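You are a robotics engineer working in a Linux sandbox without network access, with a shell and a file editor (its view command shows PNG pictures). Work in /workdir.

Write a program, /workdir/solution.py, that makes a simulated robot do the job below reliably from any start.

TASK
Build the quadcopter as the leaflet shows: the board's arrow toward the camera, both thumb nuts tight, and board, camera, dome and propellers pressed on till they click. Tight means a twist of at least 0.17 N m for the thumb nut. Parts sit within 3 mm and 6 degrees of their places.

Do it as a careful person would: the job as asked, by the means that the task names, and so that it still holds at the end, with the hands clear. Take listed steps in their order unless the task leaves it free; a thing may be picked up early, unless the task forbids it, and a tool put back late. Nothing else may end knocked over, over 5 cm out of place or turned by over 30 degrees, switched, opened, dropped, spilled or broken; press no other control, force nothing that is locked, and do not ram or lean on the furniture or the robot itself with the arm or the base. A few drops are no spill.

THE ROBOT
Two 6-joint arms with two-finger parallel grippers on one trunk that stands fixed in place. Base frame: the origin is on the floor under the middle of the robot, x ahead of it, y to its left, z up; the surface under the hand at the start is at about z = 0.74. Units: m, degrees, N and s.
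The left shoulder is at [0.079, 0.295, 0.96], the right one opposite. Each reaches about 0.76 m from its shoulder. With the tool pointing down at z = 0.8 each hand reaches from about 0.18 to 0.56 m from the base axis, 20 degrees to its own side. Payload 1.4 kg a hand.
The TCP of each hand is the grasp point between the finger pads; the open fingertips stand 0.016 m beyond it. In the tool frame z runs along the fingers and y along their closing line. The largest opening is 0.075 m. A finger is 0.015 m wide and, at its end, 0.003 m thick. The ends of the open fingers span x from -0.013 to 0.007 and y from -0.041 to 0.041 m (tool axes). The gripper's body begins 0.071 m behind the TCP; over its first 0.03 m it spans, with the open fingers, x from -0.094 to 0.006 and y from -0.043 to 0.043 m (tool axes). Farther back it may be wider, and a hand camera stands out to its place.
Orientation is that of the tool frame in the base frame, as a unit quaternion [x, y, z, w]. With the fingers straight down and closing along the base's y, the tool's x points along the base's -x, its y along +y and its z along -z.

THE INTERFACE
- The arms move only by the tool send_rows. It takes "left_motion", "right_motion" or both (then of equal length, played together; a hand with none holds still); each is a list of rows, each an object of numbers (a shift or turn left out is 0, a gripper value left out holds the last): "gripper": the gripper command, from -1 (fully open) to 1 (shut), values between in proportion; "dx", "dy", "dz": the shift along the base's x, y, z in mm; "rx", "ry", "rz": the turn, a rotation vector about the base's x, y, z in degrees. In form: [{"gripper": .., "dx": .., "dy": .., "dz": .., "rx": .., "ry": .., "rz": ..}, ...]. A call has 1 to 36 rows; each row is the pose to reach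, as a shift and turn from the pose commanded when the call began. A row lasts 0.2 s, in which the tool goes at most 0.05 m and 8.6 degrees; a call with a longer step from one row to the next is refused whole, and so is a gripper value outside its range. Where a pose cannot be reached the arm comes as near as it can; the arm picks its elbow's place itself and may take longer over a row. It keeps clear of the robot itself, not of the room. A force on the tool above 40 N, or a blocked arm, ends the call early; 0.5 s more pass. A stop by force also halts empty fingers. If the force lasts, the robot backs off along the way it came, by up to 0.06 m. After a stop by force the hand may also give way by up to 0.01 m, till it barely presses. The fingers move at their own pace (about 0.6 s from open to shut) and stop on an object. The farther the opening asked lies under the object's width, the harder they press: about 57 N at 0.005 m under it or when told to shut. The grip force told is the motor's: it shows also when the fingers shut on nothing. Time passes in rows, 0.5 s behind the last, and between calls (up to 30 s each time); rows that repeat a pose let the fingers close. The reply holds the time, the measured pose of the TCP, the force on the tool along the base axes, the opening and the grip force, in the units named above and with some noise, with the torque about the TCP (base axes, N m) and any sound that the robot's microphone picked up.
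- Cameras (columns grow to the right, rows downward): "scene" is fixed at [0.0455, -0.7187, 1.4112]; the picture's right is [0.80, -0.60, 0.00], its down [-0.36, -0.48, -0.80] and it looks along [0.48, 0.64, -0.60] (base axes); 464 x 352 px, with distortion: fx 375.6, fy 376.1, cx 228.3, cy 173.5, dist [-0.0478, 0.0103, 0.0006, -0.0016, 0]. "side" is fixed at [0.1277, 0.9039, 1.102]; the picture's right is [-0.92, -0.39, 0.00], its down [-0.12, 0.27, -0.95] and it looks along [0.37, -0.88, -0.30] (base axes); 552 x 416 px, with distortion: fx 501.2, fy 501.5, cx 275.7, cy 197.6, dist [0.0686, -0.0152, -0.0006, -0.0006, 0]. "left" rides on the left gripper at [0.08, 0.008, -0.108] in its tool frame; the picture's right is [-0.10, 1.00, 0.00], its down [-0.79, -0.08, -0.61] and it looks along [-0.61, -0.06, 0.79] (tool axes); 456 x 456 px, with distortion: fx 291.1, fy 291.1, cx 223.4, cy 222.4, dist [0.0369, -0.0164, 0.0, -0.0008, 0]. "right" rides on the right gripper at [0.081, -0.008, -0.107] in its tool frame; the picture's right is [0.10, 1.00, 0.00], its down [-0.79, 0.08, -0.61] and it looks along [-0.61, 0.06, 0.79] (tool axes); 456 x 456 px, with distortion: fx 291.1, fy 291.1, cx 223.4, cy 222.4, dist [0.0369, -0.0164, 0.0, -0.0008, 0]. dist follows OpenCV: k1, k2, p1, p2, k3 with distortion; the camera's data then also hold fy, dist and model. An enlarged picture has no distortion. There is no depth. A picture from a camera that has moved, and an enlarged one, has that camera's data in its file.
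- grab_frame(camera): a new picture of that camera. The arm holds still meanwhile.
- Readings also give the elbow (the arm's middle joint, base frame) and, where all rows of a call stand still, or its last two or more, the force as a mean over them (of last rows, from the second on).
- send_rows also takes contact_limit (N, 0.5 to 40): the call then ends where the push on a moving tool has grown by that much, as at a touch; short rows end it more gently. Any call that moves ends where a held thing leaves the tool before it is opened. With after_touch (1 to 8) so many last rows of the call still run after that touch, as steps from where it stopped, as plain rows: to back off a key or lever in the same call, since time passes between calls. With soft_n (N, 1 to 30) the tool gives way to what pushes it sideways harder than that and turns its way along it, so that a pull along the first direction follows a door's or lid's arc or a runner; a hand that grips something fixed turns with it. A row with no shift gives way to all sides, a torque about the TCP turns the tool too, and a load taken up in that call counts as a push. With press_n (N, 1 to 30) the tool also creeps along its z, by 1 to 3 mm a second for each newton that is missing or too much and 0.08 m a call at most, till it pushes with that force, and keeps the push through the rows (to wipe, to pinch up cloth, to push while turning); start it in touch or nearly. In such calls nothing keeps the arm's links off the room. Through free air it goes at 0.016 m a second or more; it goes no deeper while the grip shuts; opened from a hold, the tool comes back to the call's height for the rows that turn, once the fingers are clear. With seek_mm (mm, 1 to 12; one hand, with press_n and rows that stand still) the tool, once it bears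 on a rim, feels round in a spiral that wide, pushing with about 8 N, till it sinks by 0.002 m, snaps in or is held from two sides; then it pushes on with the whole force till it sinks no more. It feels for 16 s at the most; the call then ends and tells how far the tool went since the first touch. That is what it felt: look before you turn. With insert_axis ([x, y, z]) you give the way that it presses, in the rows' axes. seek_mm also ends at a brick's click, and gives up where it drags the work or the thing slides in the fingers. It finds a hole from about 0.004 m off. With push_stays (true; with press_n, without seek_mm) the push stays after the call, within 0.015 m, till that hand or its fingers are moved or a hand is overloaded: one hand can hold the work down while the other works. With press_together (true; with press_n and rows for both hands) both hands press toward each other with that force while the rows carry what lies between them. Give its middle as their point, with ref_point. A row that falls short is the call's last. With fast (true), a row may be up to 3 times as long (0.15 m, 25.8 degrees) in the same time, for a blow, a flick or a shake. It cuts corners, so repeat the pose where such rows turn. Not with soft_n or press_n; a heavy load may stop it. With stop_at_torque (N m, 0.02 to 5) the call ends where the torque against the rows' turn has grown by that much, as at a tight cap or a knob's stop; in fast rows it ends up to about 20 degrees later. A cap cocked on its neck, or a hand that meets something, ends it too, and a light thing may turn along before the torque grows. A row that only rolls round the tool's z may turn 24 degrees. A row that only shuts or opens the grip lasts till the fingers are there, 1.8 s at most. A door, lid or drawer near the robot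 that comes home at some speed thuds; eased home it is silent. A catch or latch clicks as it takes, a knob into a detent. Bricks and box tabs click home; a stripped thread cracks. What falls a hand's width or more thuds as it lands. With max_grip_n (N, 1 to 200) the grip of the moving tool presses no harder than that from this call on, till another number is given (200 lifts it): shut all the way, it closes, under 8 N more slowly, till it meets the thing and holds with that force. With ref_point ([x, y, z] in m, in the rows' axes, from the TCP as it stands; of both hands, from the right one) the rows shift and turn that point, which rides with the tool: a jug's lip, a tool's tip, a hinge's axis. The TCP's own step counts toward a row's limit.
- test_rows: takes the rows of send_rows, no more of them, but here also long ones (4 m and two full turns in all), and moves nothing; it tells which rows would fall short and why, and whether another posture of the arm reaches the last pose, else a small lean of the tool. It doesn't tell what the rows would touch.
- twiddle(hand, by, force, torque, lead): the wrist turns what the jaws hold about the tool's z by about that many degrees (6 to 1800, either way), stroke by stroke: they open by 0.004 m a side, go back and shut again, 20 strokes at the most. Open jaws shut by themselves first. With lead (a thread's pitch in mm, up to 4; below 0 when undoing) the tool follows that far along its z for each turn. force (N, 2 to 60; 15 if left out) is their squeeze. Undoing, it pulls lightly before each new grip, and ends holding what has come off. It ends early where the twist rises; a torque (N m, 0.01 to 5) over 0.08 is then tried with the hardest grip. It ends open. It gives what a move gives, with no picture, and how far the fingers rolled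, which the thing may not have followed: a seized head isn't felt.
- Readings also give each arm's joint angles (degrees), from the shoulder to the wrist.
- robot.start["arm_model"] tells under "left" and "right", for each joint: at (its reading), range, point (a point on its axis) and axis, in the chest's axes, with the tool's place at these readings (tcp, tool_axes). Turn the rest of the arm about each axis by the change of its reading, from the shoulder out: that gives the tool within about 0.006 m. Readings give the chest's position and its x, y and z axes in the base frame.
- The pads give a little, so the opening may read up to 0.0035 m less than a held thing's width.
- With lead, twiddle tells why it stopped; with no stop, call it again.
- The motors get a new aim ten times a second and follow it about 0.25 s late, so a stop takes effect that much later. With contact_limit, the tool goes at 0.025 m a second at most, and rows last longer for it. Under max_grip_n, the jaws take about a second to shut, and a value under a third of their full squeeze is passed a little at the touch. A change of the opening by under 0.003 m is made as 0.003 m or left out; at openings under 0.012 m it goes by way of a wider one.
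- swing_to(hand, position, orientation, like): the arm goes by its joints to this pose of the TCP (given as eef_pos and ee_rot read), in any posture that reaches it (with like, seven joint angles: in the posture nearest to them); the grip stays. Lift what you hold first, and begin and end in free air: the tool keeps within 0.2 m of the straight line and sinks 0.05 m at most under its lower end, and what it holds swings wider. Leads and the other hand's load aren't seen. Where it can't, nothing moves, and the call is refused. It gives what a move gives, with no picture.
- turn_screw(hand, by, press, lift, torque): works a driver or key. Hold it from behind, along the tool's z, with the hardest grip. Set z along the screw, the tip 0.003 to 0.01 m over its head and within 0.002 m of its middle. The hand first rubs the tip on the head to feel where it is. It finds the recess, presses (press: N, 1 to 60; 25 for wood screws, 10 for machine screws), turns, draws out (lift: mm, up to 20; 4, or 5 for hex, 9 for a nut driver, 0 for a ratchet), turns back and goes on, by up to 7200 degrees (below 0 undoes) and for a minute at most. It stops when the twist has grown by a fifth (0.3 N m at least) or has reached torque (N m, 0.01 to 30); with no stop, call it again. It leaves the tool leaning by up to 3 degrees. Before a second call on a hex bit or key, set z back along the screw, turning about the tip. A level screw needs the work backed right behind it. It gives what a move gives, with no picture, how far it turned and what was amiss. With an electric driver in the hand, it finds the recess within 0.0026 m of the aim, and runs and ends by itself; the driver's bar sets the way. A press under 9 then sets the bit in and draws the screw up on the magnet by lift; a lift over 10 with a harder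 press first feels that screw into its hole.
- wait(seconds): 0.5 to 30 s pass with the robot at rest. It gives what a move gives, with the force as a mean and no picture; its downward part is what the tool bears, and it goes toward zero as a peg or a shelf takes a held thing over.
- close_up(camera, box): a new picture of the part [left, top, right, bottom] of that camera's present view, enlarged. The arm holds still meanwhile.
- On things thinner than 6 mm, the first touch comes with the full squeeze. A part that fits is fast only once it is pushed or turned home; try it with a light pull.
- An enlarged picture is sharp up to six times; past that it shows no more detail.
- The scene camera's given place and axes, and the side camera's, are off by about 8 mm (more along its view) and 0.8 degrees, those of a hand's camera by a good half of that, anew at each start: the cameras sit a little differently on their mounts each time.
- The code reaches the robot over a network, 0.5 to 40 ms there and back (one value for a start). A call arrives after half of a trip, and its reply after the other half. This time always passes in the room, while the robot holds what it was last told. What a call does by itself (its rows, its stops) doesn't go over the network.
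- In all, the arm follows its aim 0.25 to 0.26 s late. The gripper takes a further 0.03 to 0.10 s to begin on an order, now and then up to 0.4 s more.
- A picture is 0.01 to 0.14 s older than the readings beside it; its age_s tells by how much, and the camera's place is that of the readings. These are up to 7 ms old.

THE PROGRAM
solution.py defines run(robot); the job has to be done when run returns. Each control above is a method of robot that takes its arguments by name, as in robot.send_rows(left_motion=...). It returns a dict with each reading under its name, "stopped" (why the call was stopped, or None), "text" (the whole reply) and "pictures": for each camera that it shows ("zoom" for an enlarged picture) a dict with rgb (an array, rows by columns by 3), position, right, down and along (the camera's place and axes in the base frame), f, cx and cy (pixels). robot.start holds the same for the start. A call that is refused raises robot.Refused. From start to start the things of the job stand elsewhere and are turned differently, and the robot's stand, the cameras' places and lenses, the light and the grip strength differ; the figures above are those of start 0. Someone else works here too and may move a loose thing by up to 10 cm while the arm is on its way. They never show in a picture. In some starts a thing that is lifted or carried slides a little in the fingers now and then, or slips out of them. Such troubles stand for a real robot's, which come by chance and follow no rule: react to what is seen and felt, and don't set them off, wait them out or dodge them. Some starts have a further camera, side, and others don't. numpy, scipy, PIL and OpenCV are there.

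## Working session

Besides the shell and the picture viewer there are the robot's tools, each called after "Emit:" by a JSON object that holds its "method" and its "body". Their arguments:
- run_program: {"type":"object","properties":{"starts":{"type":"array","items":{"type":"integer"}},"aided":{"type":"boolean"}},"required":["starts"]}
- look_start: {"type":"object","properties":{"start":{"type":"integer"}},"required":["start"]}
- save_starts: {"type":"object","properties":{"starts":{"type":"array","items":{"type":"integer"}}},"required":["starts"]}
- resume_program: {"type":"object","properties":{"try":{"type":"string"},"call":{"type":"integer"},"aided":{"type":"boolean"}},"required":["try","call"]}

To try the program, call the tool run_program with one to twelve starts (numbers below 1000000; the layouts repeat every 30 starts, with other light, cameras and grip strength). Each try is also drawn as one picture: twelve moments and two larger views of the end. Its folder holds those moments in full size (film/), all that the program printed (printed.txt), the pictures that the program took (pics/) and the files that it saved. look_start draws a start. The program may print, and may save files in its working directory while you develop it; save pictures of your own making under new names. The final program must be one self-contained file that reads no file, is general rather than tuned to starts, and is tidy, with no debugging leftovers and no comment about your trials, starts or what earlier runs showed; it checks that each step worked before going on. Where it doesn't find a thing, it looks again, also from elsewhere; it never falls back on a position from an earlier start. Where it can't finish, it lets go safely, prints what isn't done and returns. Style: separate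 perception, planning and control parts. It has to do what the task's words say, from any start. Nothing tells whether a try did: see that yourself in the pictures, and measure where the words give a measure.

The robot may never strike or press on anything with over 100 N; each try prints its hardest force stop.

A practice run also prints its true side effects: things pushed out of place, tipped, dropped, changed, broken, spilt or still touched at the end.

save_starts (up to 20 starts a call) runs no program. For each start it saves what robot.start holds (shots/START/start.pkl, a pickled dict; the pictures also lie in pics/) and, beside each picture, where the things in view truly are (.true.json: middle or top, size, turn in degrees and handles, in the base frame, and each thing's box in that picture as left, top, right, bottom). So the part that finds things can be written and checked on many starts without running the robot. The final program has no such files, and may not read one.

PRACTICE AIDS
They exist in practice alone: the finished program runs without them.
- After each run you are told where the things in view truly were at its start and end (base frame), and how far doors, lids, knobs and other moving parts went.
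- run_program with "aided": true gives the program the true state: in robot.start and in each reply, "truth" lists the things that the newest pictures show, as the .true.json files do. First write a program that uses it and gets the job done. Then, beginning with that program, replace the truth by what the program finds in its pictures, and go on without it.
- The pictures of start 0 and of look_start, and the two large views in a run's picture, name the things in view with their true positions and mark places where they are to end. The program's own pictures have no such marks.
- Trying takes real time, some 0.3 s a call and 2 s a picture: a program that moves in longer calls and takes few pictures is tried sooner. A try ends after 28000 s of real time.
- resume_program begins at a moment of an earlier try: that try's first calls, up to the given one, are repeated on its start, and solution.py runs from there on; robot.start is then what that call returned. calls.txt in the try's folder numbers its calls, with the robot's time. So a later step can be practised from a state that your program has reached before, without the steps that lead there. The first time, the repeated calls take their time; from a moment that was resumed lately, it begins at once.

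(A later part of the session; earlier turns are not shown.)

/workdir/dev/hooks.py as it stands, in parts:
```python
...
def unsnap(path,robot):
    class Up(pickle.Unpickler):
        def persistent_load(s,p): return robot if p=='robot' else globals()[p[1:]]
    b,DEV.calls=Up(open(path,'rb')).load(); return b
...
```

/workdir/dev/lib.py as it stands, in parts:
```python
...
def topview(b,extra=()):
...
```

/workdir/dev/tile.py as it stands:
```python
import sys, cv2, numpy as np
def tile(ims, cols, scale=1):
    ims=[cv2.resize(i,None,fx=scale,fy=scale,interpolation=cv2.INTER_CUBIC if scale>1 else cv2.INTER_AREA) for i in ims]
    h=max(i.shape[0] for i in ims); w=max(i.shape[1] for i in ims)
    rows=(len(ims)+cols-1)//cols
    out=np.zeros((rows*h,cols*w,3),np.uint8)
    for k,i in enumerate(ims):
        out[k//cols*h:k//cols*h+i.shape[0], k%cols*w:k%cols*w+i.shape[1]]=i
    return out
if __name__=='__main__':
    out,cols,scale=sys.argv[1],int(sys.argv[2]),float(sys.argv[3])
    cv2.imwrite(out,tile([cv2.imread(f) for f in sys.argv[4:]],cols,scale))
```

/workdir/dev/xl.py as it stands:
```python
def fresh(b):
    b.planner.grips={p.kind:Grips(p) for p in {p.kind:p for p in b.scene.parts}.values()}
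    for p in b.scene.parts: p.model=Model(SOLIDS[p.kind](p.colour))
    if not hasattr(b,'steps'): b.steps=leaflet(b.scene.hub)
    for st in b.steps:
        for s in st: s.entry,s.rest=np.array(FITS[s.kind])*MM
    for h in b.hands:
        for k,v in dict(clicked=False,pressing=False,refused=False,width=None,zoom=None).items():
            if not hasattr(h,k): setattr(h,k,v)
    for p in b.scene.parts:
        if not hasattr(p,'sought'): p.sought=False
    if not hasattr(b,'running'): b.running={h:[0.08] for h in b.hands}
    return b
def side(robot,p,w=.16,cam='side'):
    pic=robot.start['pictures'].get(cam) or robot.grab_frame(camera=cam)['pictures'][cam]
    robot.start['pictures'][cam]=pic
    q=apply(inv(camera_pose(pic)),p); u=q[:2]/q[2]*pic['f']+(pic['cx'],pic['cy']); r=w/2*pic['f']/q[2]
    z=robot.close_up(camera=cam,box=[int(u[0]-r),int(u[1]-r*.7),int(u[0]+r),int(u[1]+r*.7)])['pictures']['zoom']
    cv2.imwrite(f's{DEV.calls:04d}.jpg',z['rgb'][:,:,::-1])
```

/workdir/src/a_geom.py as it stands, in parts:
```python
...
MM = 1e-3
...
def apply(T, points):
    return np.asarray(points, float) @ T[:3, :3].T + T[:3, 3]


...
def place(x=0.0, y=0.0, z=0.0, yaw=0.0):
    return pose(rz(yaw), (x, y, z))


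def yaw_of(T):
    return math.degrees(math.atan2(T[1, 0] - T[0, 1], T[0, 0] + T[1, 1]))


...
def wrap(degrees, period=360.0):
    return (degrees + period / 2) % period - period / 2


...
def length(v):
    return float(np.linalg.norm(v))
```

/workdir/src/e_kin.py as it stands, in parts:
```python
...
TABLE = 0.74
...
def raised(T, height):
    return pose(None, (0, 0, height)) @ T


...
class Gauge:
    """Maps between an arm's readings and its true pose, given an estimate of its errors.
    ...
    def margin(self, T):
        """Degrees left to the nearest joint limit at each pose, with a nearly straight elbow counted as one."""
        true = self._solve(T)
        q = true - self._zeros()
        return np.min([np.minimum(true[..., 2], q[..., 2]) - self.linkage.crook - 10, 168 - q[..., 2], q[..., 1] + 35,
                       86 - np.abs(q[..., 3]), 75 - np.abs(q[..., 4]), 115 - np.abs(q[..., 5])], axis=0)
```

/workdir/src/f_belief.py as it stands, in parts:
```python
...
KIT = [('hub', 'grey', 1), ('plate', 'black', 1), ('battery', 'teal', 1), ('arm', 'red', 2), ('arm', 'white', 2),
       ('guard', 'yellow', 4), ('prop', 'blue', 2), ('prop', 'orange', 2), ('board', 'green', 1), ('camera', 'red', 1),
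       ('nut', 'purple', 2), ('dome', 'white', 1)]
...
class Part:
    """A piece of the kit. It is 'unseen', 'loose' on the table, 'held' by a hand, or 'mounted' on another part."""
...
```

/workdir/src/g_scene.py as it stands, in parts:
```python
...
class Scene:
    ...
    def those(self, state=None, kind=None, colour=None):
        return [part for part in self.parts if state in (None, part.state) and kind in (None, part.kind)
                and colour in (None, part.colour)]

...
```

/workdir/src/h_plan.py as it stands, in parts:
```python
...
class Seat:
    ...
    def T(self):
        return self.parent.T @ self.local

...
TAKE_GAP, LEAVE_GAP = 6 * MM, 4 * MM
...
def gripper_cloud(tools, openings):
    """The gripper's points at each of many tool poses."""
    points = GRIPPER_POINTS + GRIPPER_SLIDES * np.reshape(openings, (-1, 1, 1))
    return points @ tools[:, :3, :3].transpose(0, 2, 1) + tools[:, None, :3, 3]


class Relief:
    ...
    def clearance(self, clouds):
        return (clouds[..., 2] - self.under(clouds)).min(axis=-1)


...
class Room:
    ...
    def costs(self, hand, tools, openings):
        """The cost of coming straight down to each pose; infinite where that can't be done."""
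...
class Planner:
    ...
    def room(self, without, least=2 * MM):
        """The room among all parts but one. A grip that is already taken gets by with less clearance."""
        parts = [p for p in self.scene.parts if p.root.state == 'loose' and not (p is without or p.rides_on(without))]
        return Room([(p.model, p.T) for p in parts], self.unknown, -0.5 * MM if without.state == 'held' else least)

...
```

```bash
cd /workdir && cat >> dev/lib.py <<'EOF'
exec(open('/workdir/dev/xl.py').read())
def load(run,call=None):
    d=glob.glob(f'/workdir/runs/{run}')[0]
    cs=sorted(int(f.split('_')[-1][:-4]) for f in glob.glob(d+'/snap_*.pkl'))
    c=cs[0] if call is None else max(x for x in cs if x<=call)
    return fresh(unsnap(f'{d}/snap_{c}.pkl',None))
EOF
export OMP_NUM_THREADS=1 OPENBLAS_NUM_THREADS=1; cat > /tmp/t.py <<'EOF'
exec(open('/workdir/dev/lib.py').read())
b=load('031_start34',146); P=b.planner; sc=b.scene
cam=sc.those(kind='camera')[0]; print(cam.state,cam.T[:3,3],yaw_of(cam.T))
g=P.grips['camera']; room=P.room(cam)
for h in b.hands:
    m=h.gauge.margin(cam.T@g.tools); c=room.costs(h,cam.T@g.tools,g.widths+2*TAKE_GAP)
    cl=room.margins[0].clearance(gripper_cloud(cam.T@g.tools,g.widths+2*TAKE_GAP))
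    print(h.name,g.tilts,m.round(),c,cl/MM,sep='\n')
cv2.imwrite('/workdir/v/a.png',topview(b))
EOF
python3 /tmp/t.py
```

```text
loose [0.63 0.1  0.74] 164.38871967100357
left
[-10 -10   0   0   8   8  16  16  24  24  32  32  40  40  48  48]
[-10. -10. -10. -10. -10. -10. -10. -10. -10. -10. -10. -10. -10. -10. -10. -10.]
[inf inf inf inf inf inf inf inf inf inf inf inf inf inf inf inf]
[11.   11.   11.   11.   11.39 11.39 11.49 11.49 11.22 11.22 11.   11.   11.   11.   10.22 11.  ]
right
[-10 -10   0   0   8   8  16  16  24  24  32  32  40  40  48  48]
[-19. -10. -20. -10. -22. -10. -24. -10. -26. -10. -30. -10. -33. -10. -37. -10.]
[inf inf inf inf inf inf inf inf inf inf inf inf inf inf inf inf]
[11.   11.   11.   11.   11.39 11.39 11.49 11.49 11.22 11.22 11.   11.   11.   11.   10.22 11.  ]
```

View /workdir/v/a.png

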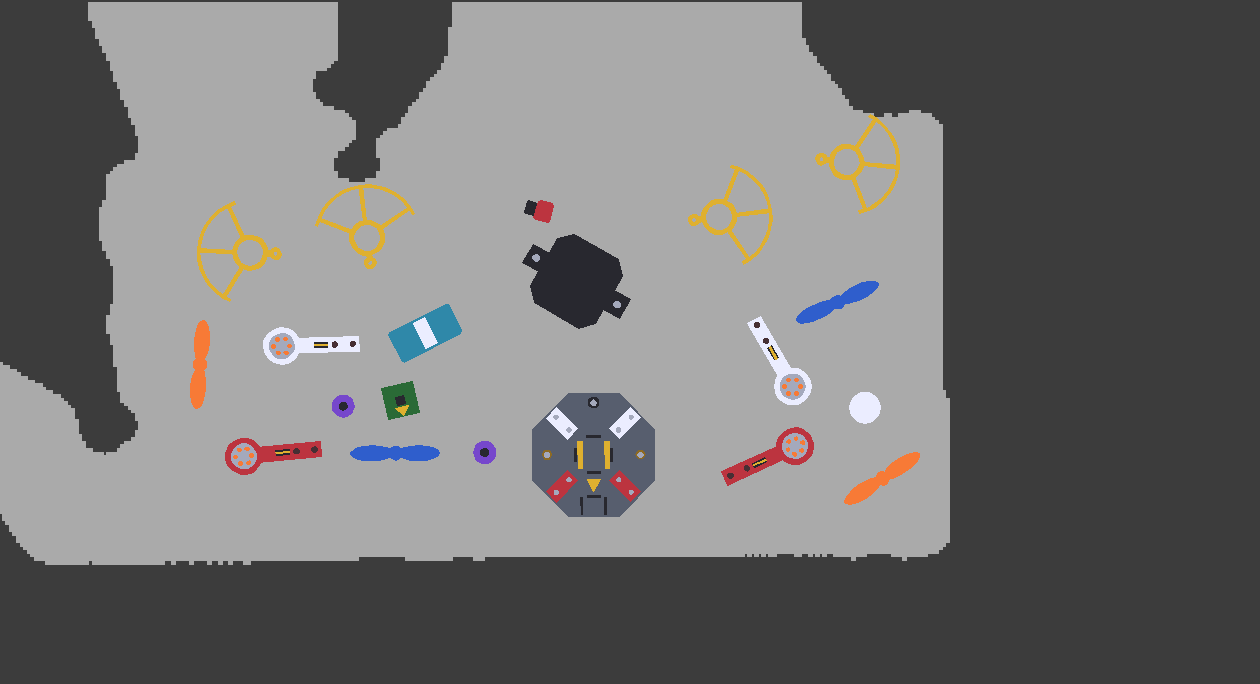

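```bash
cd /workdir && export OMP_NUM_THREADS=1 OPENBLAS_NUM_THREADS=1; cat > dev/far.py <<'EOF'
exec(open('/workdir/dev/lib.py').read())
allt=pickle.load(open('/workdir/dev/allt.pkl','rb'))
NAMES={'quadcopter hub':'hub','motor arm':'arm','rotor guard':'guard','top plate':'plate','flight battery':'battery','kit propeller':'prop','control board':'board'}
def truth_parts(s):
    out=[]
    for t in (allt[s].values() if isinstance(allt[s],dict) else allt[s]):
        k=NAMES.get(t['name'])
        if k:
            p=Part(k,[c for kk,c,n in KIT if kk==k][0]); c=p.model.corners; mid=(c.min(0)+c.max(0))/2
            p.local=place(*t['centre'][:2],TABLE,t['yaw'])@place(-mid[0],-mid[1]); p.state='loose'; out.append(p)
    return out
if __name__=='__main__':
    b=load('031_start34',52); P=b.planner
    for h in b.hands: h.gauge.error=Gauge.USUAL.copy()
    for s in range(30):
        row=[]
        for p in truth_parts(s):
            g=P.grips[p.kind]
            m=max(np.minimum(h.gauge.margin(p.T@g.tools),h.gauge.margin(raised(p.T@g.tools,.07))).max() for h in b.hands)
            h=min(b.hands,key=lambda h:length(h.linkage.foot[:2]-p.T[:2,3])); d=p.T[:2,3]-h.linkage.foot[:2]
            near=np.linalg.norm(apply(p.T,p.model.corners)[:,:2]-h.linkage.foot[:2],axis=1).min()
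            if m<15: row.append(f"{p.kind} m={m:.0f} r={length(d):.3f} near={near:.3f} rel={wrap(yaw_of(p.T)-math.degrees(math.atan2(d[1],d[0]))):.0f}")
        if row: print(s,' | '.join(row))
EOF
python3 dev/far.py
```

```text
2 battery m=-10 r=0.625 near=0.597 rel=161
6 guard m=-10 r=0.713 near=0.654 rel=166
7 battery m=-10 r=0.641 near=0.609 rel=-153 | prop m=-10 r=0.714 near=0.705 rel=-92
8 battery m=-10 r=0.561 near=0.539 rel=8
15 guard m=-10 r=0.728 near=0.669 rel=-152
20 battery m=8 r=0.593 near=0.560 rel=-150
23 battery m=-10 r=0.670 near=0.644 rel=-164
24 guard m=8 r=0.681 near=0.622 rel=153
26 guard m=-10 r=0.752 near=0.693 rel=-176
```

```bash
cd /workdir && wc -l src/* && ls dev runs | head -100
```

```text
   108 src/a_geom.py
   172 src/b_solid.py
   120 src/c_parts.py
   178 src/d_fit.py
   124 src/e_kin.py
   106 src/f_belief.py
   294 src/g_scene.py
   372 src/h_plan.py
   142 src/i_hand.py
   440 src/j_job.py
  2056 total
dev:
allt.pkl
ba.pkl
ba.py
base.py
camsz.py
ed.py
ex1.py
ex2.py
ex3.py
far.py
fing.py
fp.json
fr.py
full.sh
hooks.py
kinerr.py
kinerr2.py
lay.py
lay2.py
lg.sh
lib.py
mk.sh
mounts.pkl
ov.py
ov2.py
par.json
pm.py
rect.py
rep.py
res.sh
scene5.py
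setp.py
showlog.py
snap_s0.pkl
snap_s13.pkl
snap_s15.pkl
snap_s2.pkl
snap_s22.pkl
snap_s26.pkl
snap_s6.pkl
snap_s7.pkl
snap_s9.pkl
t1.py
t2.py
t3.py
t4.py
t5.py
t6.py
t7.py
t8.py
t9.py
tile.py
tries.pkl
x1.py
x2.py
x_survey.py
xl.py

runs:
003_start0
004_start0
005_start0
006_start0
007_start0
008_start5
009_start5
009_start6
009_start7
010_start0
010_start1
010_start10
010_start11
010_start2
010_start3
010_start4
010_start5
010_start6
010_start7
010_start8
010_start9
011_start0
012_start13
012_start15
012_start2
012_start22
012_start26
012_start6
012_start7
012_start9
013_start0
014_start0
015_start0
016_start0
017_start0
018_start0
019_start0
020_start0
021_start0
022_start0
```

```bash
cd /workdir && cat src/j_job.py
```

```text
# ======================================================================================
# Control: moving over the table, searching, and moving parts about
# ======================================================================================

# Where a hand looks from (x, y to its own side, z, heading to its own side, tilt); the first is where it rests.
STATIONS = [(0.27, 0.42, 0.97, 15, 0), (0.28, 0.12, 0.97, -15, 0), (0.46, 0.16, 0.94, -15, 8),
            (0.47, 0.4, 0.94, 10, 8), (0.33, 0.2, 0.93, -95, 0), (0.56, 0.28, 0.93, 0, 22), (0.55, 0.1, 0.93, -20, 25),
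            (0.4, 0.3, 0.95, 0, 0)]
# The height over the table above which nothing of the kit stands.
CARRY = 0.085


class Setback(Exception):
    """A step went wrong; it may be tried again."""


def station(hand, index):
    x, y, z, heading, tilt = STATIONS[index]
    return aimed((x, y * hand.side, z), heading * hand.side, tilt)


class Handler:
    """Brings the hands to places, looks for parts, picks them up and sets them down."""

    def __init__(self, robot):
        self.hands = [Hand(robot, name) for name in HANDS]
        self.scene, self.planner = Scene(self.hands), None

    def other(self, hand):
        return self.hands[1] if hand is self.hands[0] else self.hands[0]

    @staticmethod
    def lowest(hand, T):
        """The height over the table of the lowest point of the fingers or of what they hold, with the tool at T."""
        load = [] if hand.held is None else [apply(hand.held.local, hand.held.model.corners)]
        return apply(T, np.vstack([FINGERTIP, *load]))[:, 2].min() - TABLE

    def above(self, hand, T, height=CARRY):
        return raised(T, max(0.0, height - self.lowest(hand, T)))

    @staticmethod
    def go(hand, goal, **options):
        if not hand.line(goal, **options):
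            raise Setback(f'the {hand.name} hand was stopped')

    def rise(self, hand):
        if self.lowest(hand, hand.T) < CARRY - 0.01:
            self.go(hand, self.above(hand, hand.T), free=False)

    def travel(self, hand, goal, opening=None):
        """Rises, if need be, and goes over everything to a pose."""
        self.rise(hand)
        hand.get_in_step()
        if not hand.follow([self.above(hand, T) for T in hand.sweep(self.above(hand, goal))], opening=opening):
            raise Setback(f'the {hand.name} hand was stopped on its way')

    def rest(self, hand):
        if length(hand.T[:2, 3] - station(hand, 0)[:2, 3]) > 0.03:
            self.travel(hand, station(hand, 0), None if hand.held else WIDE)

    def look_from(self, hand, T):
        self.rest(self.other(hand))
        self.travel(hand, T, WIDE)
        self.scene.look(hand)

    def survey(self):
        """Calibrates both cameras and looks over the table."""
        for hand in self.hands:
            self.rest(self.other(hand))
            for index in (2, 7, 3):
                self.travel(hand, station(hand, index), WIDE)
                if self.scene.calibrate(hand):
                    break
            for index in (2, 1, 4, 0, 3):
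                self.look_from(hand, station(hand, index))
        for index, hand in itertools.product((5, 6, 7, 2, 3, 1), self.hands):
            if self.scene.those('unseen'):
                self.look_from(hand, station(hand, index))
        self.planner = Planner(self.scene)

    def viewpoints(self, spot):
        """Hands and their poses that show a spot from various sides."""
        for swing, hand in itertools.product((0, 50, -50), sorted(self.hands, key=lambda h: -h.side * spot[1])):
            heading = math.degrees(math.atan2(*(spot - hand.linkage.foot)[1::-1])) + swing
            poses = (aimed(spot, heading, tilt) @ place(0.022, 0, -0.175) for tilt in range(0, 50, 10))
            yield from itertools.islice(((hand, T) for T in poses if hand.gauge.margin(T) > 6), 1)

    def search(self, part):
        """Looks for a missing part, round where it was last and then everywhere; true if one like it turned up."""
        def missing():
            return len(self.scene.those('unseen', part.kind, part.colour))

        before = missing()
        nearby = [] if part.local is None else self.viewpoints(np.r_[part.T[:2, 3], TABLE])
        everywhere = [(hand, station(hand, index)) for hand in self.hands for index in (2, 6, 5, 3, 7, 1, 4, 0)]
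        for hand, T in [*itertools.islice(nearby, 3), *everywhere]:
            self.look_from(hand, T)
            if missing() < before:
                return True
        return False

    def grip(self, move):
        """Comes down on a part, looking again on the way, and shuts the fingers on it."""
        hand, part, planned = move.hand, move.part, move.part.T
        self.rest(self.other(hand))
        self.travel(hand, planned @ move.tool, move.width + 2 * TAKE_GAP)
        self.scene.look(hand)
        if part.root.state == 'unseen' or not self.scene.inspect(hand, part):
            raise Setback(f'the {part} is not where it was')
        if length(part.T[:3, 3] - planned[:3, 3]) > 0.012 or not self.planner.has_room(move, part.T):
            raise Setback(f'the {part} does not lie as planned')
        top = apply(part.T, part.model.corners)[:, 2].max() - TABLE
        self.go(hand, self.above(hand, part.T @ move.tool, top + 0.008))
        if not self.scene.inspect(hand, part):
            raise Setback(f'the {part} is not where it was')
        self.go(hand, part.T @ move.tool, step=0.012)
        log('take error', twist_of(inv(part.T @ move.tool) @ hand.T) / U)
        hand.set_opening(0)
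        log('gripped', part, hand.opening / MM, move.width / MM)
        if not -0.005 < hand.opening - move.width < 0.003:
            hand.set_opening(move.width + 2 * TAKE_GAP)
            self.scene.belief.doubt(part.root, 5, 5)
            raise Setback(f'the fingers missed the {part}')

    def take(self, move):
        hand, part = move.hand, move.part
        self.grip(move)
        local = inv(hand.T) @ part.T
        local[1, 3] -= (local @ move.tool)[1, 3]
        part.state, part.parent, part.local = 'held', hand, local
        hand.held, hand.taken, hand.width = part, local, hand.opening
        self.go(hand, self.above(hand, hand.T))
        self.check_held(hand)

    def check_held(self, hand, target=None):
        """Sees how the part lies in the fingers, and where the target is."""
        if not hand.holding or not self.scene.inspect_held(hand):
            raise Setback(f'the {hand.held} is not held as it should be')
        if target is not None and not self.scene.inspect_target(hand, target):
            raise Setback(f'the {target} is not where it was')

    def let_go(self, hand, parent=None):
        part, T = hand.held, hand.held.T
        hand.set_opening(hand.opening + 2 * LEAVE_GAP + 2 * MM)
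        hand.held, part.parent, part.state = None, parent, 'mounted' if parent else 'loose'
        part.local = place(*T[:2, 3], TABLE, yaw_of(T)) if parent is None else inv(parent.T) @ T
        self.scene.belief.forget(part, 2, 3)

    def bring(self, move, goal):
        """Carries the held part over a goal, and checks that there still is room."""
        hand = move.hand
        self.rest(self.other(hand))
        self.travel(hand, goal() @ inv(move.part.local))
        self.scene.look(hand)
        self.check_held(hand)
        move.tool = inv(move.part.local)
        if self.scene.hub.state == 'unseen' or not self.planner.has_room(move, goal()):
            raise Setback(f'there is no room for the {move.part}')

    def set_down(self, move):
        hand, part, goal = move.hand, move.part, move.goal
        self.bring(move, lambda: goal)
        self.go(hand, raised(goal, 0.01) @ inv(part.local))
        self.check_held(hand)
        self.go(hand, raised(goal, -0.001) @ inv(part.local), step=0.005, free=False)
        self.let_go(hand)
        self.rise(hand)
        self.scene.look(hand)


# ======================================================================================
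# Control: building
# ======================================================================================

# The twist beyond that of the running nut at which it counts as tight (N m); the margin is for the reading's noise.
TIGHT = 0.25
MOST_SETBACKS = 30


def on_nut(nut, heading):
    """The tool pose for turning a nut on its stud."""
    return aimed(nut.T[:3, 3] + (0, 0, 21.5 * MM), heading) @ place(2 * MM)


class Builder(Handler):
    """Fills the leaflet's seats in their order."""

    def __init__(self, robot):
        super().__init__(robot)
        self.steps = leaflet(self.scene.hub)
        self.running = {hand: [0.08] for hand in self.hands}

    def mount(self, move):
        """Puts the held part into its seat, clicks it home if it is of that kind, and checks it there."""
        hand, part, seat = move.hand, move.part, move.seat
        seat.local = seat.local @ inv(seat.T) @ move.goal
        self.bring(move, lambda: seat.T)
        self.check_held(hand, seat.parent)
        self.lower(hand, seat, seat.entry + 0.02)
        self.scene.look(hand)
        self.check_held(hand, seat.parent)
        hand.clicked = False
        self.insert(hand, seat)
        try:
            if part.kind in CLICKING:
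                self.press_home(hand, seat)
        finally:
            self.let_go(hand, seat.parent)
            seat.part, seat.done = part, hand.clicked if part.kind in CLICKING else part.kind != 'nut'
            part.local = raised(seat.local, 0 if seat.done else seat.rest)
            self.scene.belief.forget(part, 0.7, 1.5)
            self.scene.belief.doubt(self.scene.hub, 1, 1)
        self.go(hand, raised(hand.T, 0.035), free=False)
        self.verify(hand, seat)

    def lower(self, hand, seat, height, step=0.02, free=True):
        """Brings the held part to a height over its seat; gives the height that it reached."""
        self.go(hand, raised(seat.T, height) @ inv(hand.held.local), step=step, free=free)
        return hand.held.T[2, 3] - seat.T[2, 3]

    def insert(self, hand, seat):
        """Lets the held part down into its fit with light touches, and tries anew whenever it meets a rim."""
        part, height, inside = hand.held, seat.entry, seat.rest + 1.6 * MM
        for attempt in range(8):
            height = self.lower(hand, seat, height + 4 * MM, 0.01, attempt == 0)
            self.check_held(hand, seat.parent)
            log('HOVER', part, twist_of(inv(seat.T) @ part.T) / U)
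            while height > inside:
                aim = max(height - 10 * MM, seat.rest - 2.5 * MM)
                height = self.lower(hand, seat, aim, 0.004, False)
                log('TAP', aim / MM, twist_of(inv(seat.T) @ part.T) / U)
                if height > aim + 3 * MM:
                    break
            self.scene.belief.doubt(self.scene.hub, 0.5, 0.5)
            self.check_held(hand, seat.parent)
            height = part.T[2, 3] - seat.T[2, 3]
            log('SEEN', part, twist_of(inv(seat.T) @ part.T) / U)
            if height <= inside:
                return
            self.lower(hand, seat, height + 12 * MM, free=False)
        hand.refused = True
        raise Setback(f'the {part} does not go in')

    def press_home(self, hand, seat):
        """Pushes ever harder until it clicks. The camera's socket overhangs, so there the hub is held down."""
        holder = self.other(hand) if seat.kind == 'camera' else None
        if holder:
            self.hold_down(holder, np.array([-22 * holder.side, 58, DECK]) * MM)
        for force in (15, 23, 30):
            if not hand.clicked:
                hand.press(force)
                log('PRESS', force, hand.clicked, hand.reply[hand.name + '_mean force'], twist_of(inv(seat.T) @ hand.held.T) / U if hand.held else '')
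        hand.ease()
        if holder:
            holder.ease()
            self.go(holder, raised(holder.T @ place(z=-0.09), 0.02), free=False)

    def push_home(self, seat):
        """Pushes on a part that lies in its seat without having clicked, this time with the shut fingertips."""
        part, move = seat.part, self.planner.pushing(seat.part)
        if move is None:
            raise Setback(f'the {part} cannot be pushed')
        hand = move.hand
        self.rest(self.other(hand))
        self.travel(hand, part.T @ move.tool, 0)
        for height in (0.02, 0.003):
            self.scene.look(hand)
            if part.root.state == 'unseen' or not self.scene.inspect(hand, part.root):
                raise Setback(f'the {part} is not where it was')
            self.go(hand, raised(part.T @ move.tool, height), step=0.012)
        hand.clicked = False
        self.press_home(hand, seat)
        self.go(hand, raised(hand.T, 0.035), free=False)
        hand.set_opening(WIDE)
        self.scene.look(hand)
        off = self.scene.misfit(hand, part, seat.local)
        if not hand.clicked and (off is None or off[2] > seat.rest / 2):
            self.unseat(seat, off)
        seat.done, part.local = True, seat.local

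    def unseat(self, seat, off):
        """Gives up a part that lies off its seat by a twist, or is not seen there, so that it is fetched anew."""
        part = seat.part
        part.local = seat.T if off is None else seat.T @ twist(off)
        part.state, part.parent, seat.part, seat.done = 'unseen' if off is None else 'loose', None, None, False
        self.scene.belief.forget(part, 3, 3)
        raise Setback(f'the {part} is not home in its seat')

    def hold_down(self, hand, spot):
        """Presses the shut fingertips on a spot of the hub, leaning out of the other hand's way."""
        hub = self.scene.hub
        local = pose(rz(90) @ rx(-35 * hand.side) @ DOWN, spot) @ place(z=-16 * MM)
        self.travel(hand, raised(hub.T @ local @ place(z=-0.09), 0.02), 0)
        self.scene.look(hand)
        self.go(hand, raised(hub.T @ local @ place(z=-0.015), 0.015))
        self.scene.look(hand)
        self.go(hand, raised(hub.T @ local, 0.003), step=0.01)
        hand.press(4)
        log('HOLD', twist_of(inv(hub.T @ local) @ hand.T) / U)

    def verify(self, hand, seat):
        """Looks whether a part is in its seat; if it is not, it counts as loose or as missing again."""
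        part, hub, views = seat.part, self.scene.hub, self.viewpoints(seat.T[:3, 3])
        self.scene.look(hand)
        off = self.scene.misfit(hand, part, seat.local)
        for hand, T in itertools.islice(views, 2):
            if off is None or not seat.is_filled(off):
                self.scene.belief.doubt(hub, 3, 3)
                self.look_from(hand, T)
                off = self.scene.misfit(hand, part, seat.local)
        if hub.state != 'unseen' and (off is None or not (seat.is_filled(off) or seat.kind in CLICKING and seat.done)):
            self.unseat(seat, off)

    def tighten(self, seat):
        """Runs a nut down its stud, stroke by stroke, while the other hand holds the frame by a far motor."""
        nut, hub = seat.part, self.scene.hub
        hand = self.hands[0] if seat.T[1, 3] > hub.T[1, 3] else self.hands[1]
        hold = self.planner.steadying(self.other(hand), nut.T[:3, 3])
        if hold is None:
            raise Setback('the frame cannot be held')
        log('HOLDER', hold.cost, hold.part.T[:2, 3], 180 - tilt_of(hold.tool), yaw_of(hold.part.T @ hold.tool @ pose(DOWN)))
        self.grip(hold)
        headings = [heading for heading in range(180, -181, -5) if hand.gauge.margin(on_nut(nut, heading)) > 4]
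        self.travel(hand, on_nut(nut, headings[0]), NUT_OPENING)
        self.scene.belief.doubt(hub, 1.5, 1)
        self.scene.look(hand)
        self.go(hand, raised(on_nut(nut, headings[0]), 0.025))
        for _ in range(18):
            self.scene.belief.doubt(hub, 1, 0.7)
            self.scene.look(hand)
            off = self.scene.misfit(hand, nut, seat.local)
            if off is None or not seat.is_filled(off):
                break
            nut.local = raised(seat.local, max(off[2], 0))
            if self.stroke(hand, nut, headings[0], headings[-1], off[2]):
                seat.done = bool(off[2] < 2 * MM)
                break
        self.go(hand, raised(hand.T, 0.035), free=False)
        hold.hand.set_opening(hold.width + 2 * TAKE_GAP)
        self.rise(hold.hand)
        self.scene.belief.doubt(hub, 3, 2)
        self.verify(hand, seat)
        if not seat.done:
            raise Setback('the nut is not tight')

    def stroke(self, hand, nut, first, last, height):
        """Turns a nut that is at a height over its seat from one heading toward another; true once it is tight."""
        def swing(start, end, free):
            headings = np.linspace(start, end, math.ceil(abs(end - start) / 8) + 1)[1:]
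            if not hand.follow([on_nut(nut, heading) for heading in headings], free=free):
                raise Setback('the hand was stopped on the nut')

        if length(hand.T[:3, 3] - on_nut(nut, first)[:3, 3]) > 2 * MM:
            self.go(hand, on_nut(nut, first), step=0.012)
        hand.set_opening(0)
        heading, running, excess = first, np.median(self.running[hand]), [0, 0, 0]
        while heading > last and np.mean(excess[-3:]) < TIGHT:
            step = 110 if height > 2.5 * MM else 8 if max(excess[-2:]) > 0.1 or heading == first else 24
            swing(heading, max(heading - step, last), False)
            heading = max(heading - step, last)
            if hand.opening < 0.02:
                raise Setback('the nut slipped out of the fingers')
            excess.append(hand.torque - running)
            if height > 1.5 * MM:
                self.running[hand].append(hand.torque)
            log('TURN', heading, running, excess[-1], hand.opening / MM, twist_of(inv(on_nut(nut, heading)) @ hand.T) / U)
        hand.set_opening(NUT_OPENING)
        if np.mean(excess[-3:]) >= TIGHT:
            return True
        swing(heading, first, True)
        return False

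    def left_to_do(self):
        return [[seat for seat in step if not seat.done] for step in self.steps if not all(s.done for s in step)]

    def advance(self):
        """Does the next thing that the job needs."""
        scene, planner, seats = self.scene, self.planner, self.left_to_do()[0]
        carrier = next((hand for hand in self.hands if hand.held), None)
        wanted = [part for part in scene.those('unseen') if not part.sought or part is scene.hub
                  or any(str(seat) == str(part) and not scene.those('loose', seat.kind, seat.colour) for seat in seats)]
        placed = next((seat for seat in seats if seat.part), None)
        if wanted and not carrier:
            wanted[0].sought = not self.search(wanted[0])
            if wanted[0].sought:
                raise Setback(f'the {wanted[0]} is not to be found')
        elif placed and not carrier:
            self.tighten(placed) if placed.kind == 'nut' else self.push_home(placed)
        else:
            move = planner.onward(carrier, seats) if carrier else planner.next_move(seats)
            if move is None:
                raise Setback(f'no way is found to go on with the {seats[0]}')
            log('MOVE', move.part, move.hand.name, move.cost, 'tilt', 180 - tilt_of(move.tool), move.part.T[:2, 3] * 100, move.goal[:2, 3] * 100, yaw_of(move.goal), 'seat' if move.seat else 'aside')
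            if not carrier:
                self.take(move)
            self.mount(move) if move.seat else self.set_down(move)

    def recover(self):
        """Frees both hands from what they press on or hold still, and notes whether a part was lost."""
        for hand in self.hands:
            hand.ease()
            if hand.held and not hand.holding:
                part, hand.held = hand.held, None
                part.local, part.parent, part.state = place(*part.T[:2, 3], TABLE), None, 'unseen'
            elif hand.gripping and not hand.held:
                hand.set_opening(hand.opening + 2 * LEAVE_GAP)
        for hand in self.hands:
            if self.lowest(hand, hand.T) < CARRY - 0.01:
                hand.line(self.above(hand, hand.T), free=False)
        self.scene.belief.doubt(self.scene.hub, 3, 3)

    def put_away(self, hand):
        """Lays down what a hand still holds, on a free place or else gently on what is below it."""
        try:
            move = self.planner.aside(hand.held)
            if move:
                self.set_down(move)
        except Setback:
            self.recover()
        if hand.held:
            hand.line(raised(hand.T, -self.lowest(hand, hand.T) - 0.003), free=False, contact_limit=8)
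            self.let_go(hand)

    def build(self):
        setbacks = 0
        while self.left_to_do() and setbacks < MOST_SETBACKS:
            try:
                self.advance() if self.planner else self.survey()
            except Setback as setback:
                print(f'Setback: {setback}.')
                log('SETBACK', setback)
                setbacks += 1
                self.recover()
            checkpoint(self)
        for hand in self.hands:
            if hand.held:
                self.put_away(hand)
            self.rest(hand)
        for seat in sum(self.left_to_do(), []):
            print(f'Not done: the {seat}.')
```

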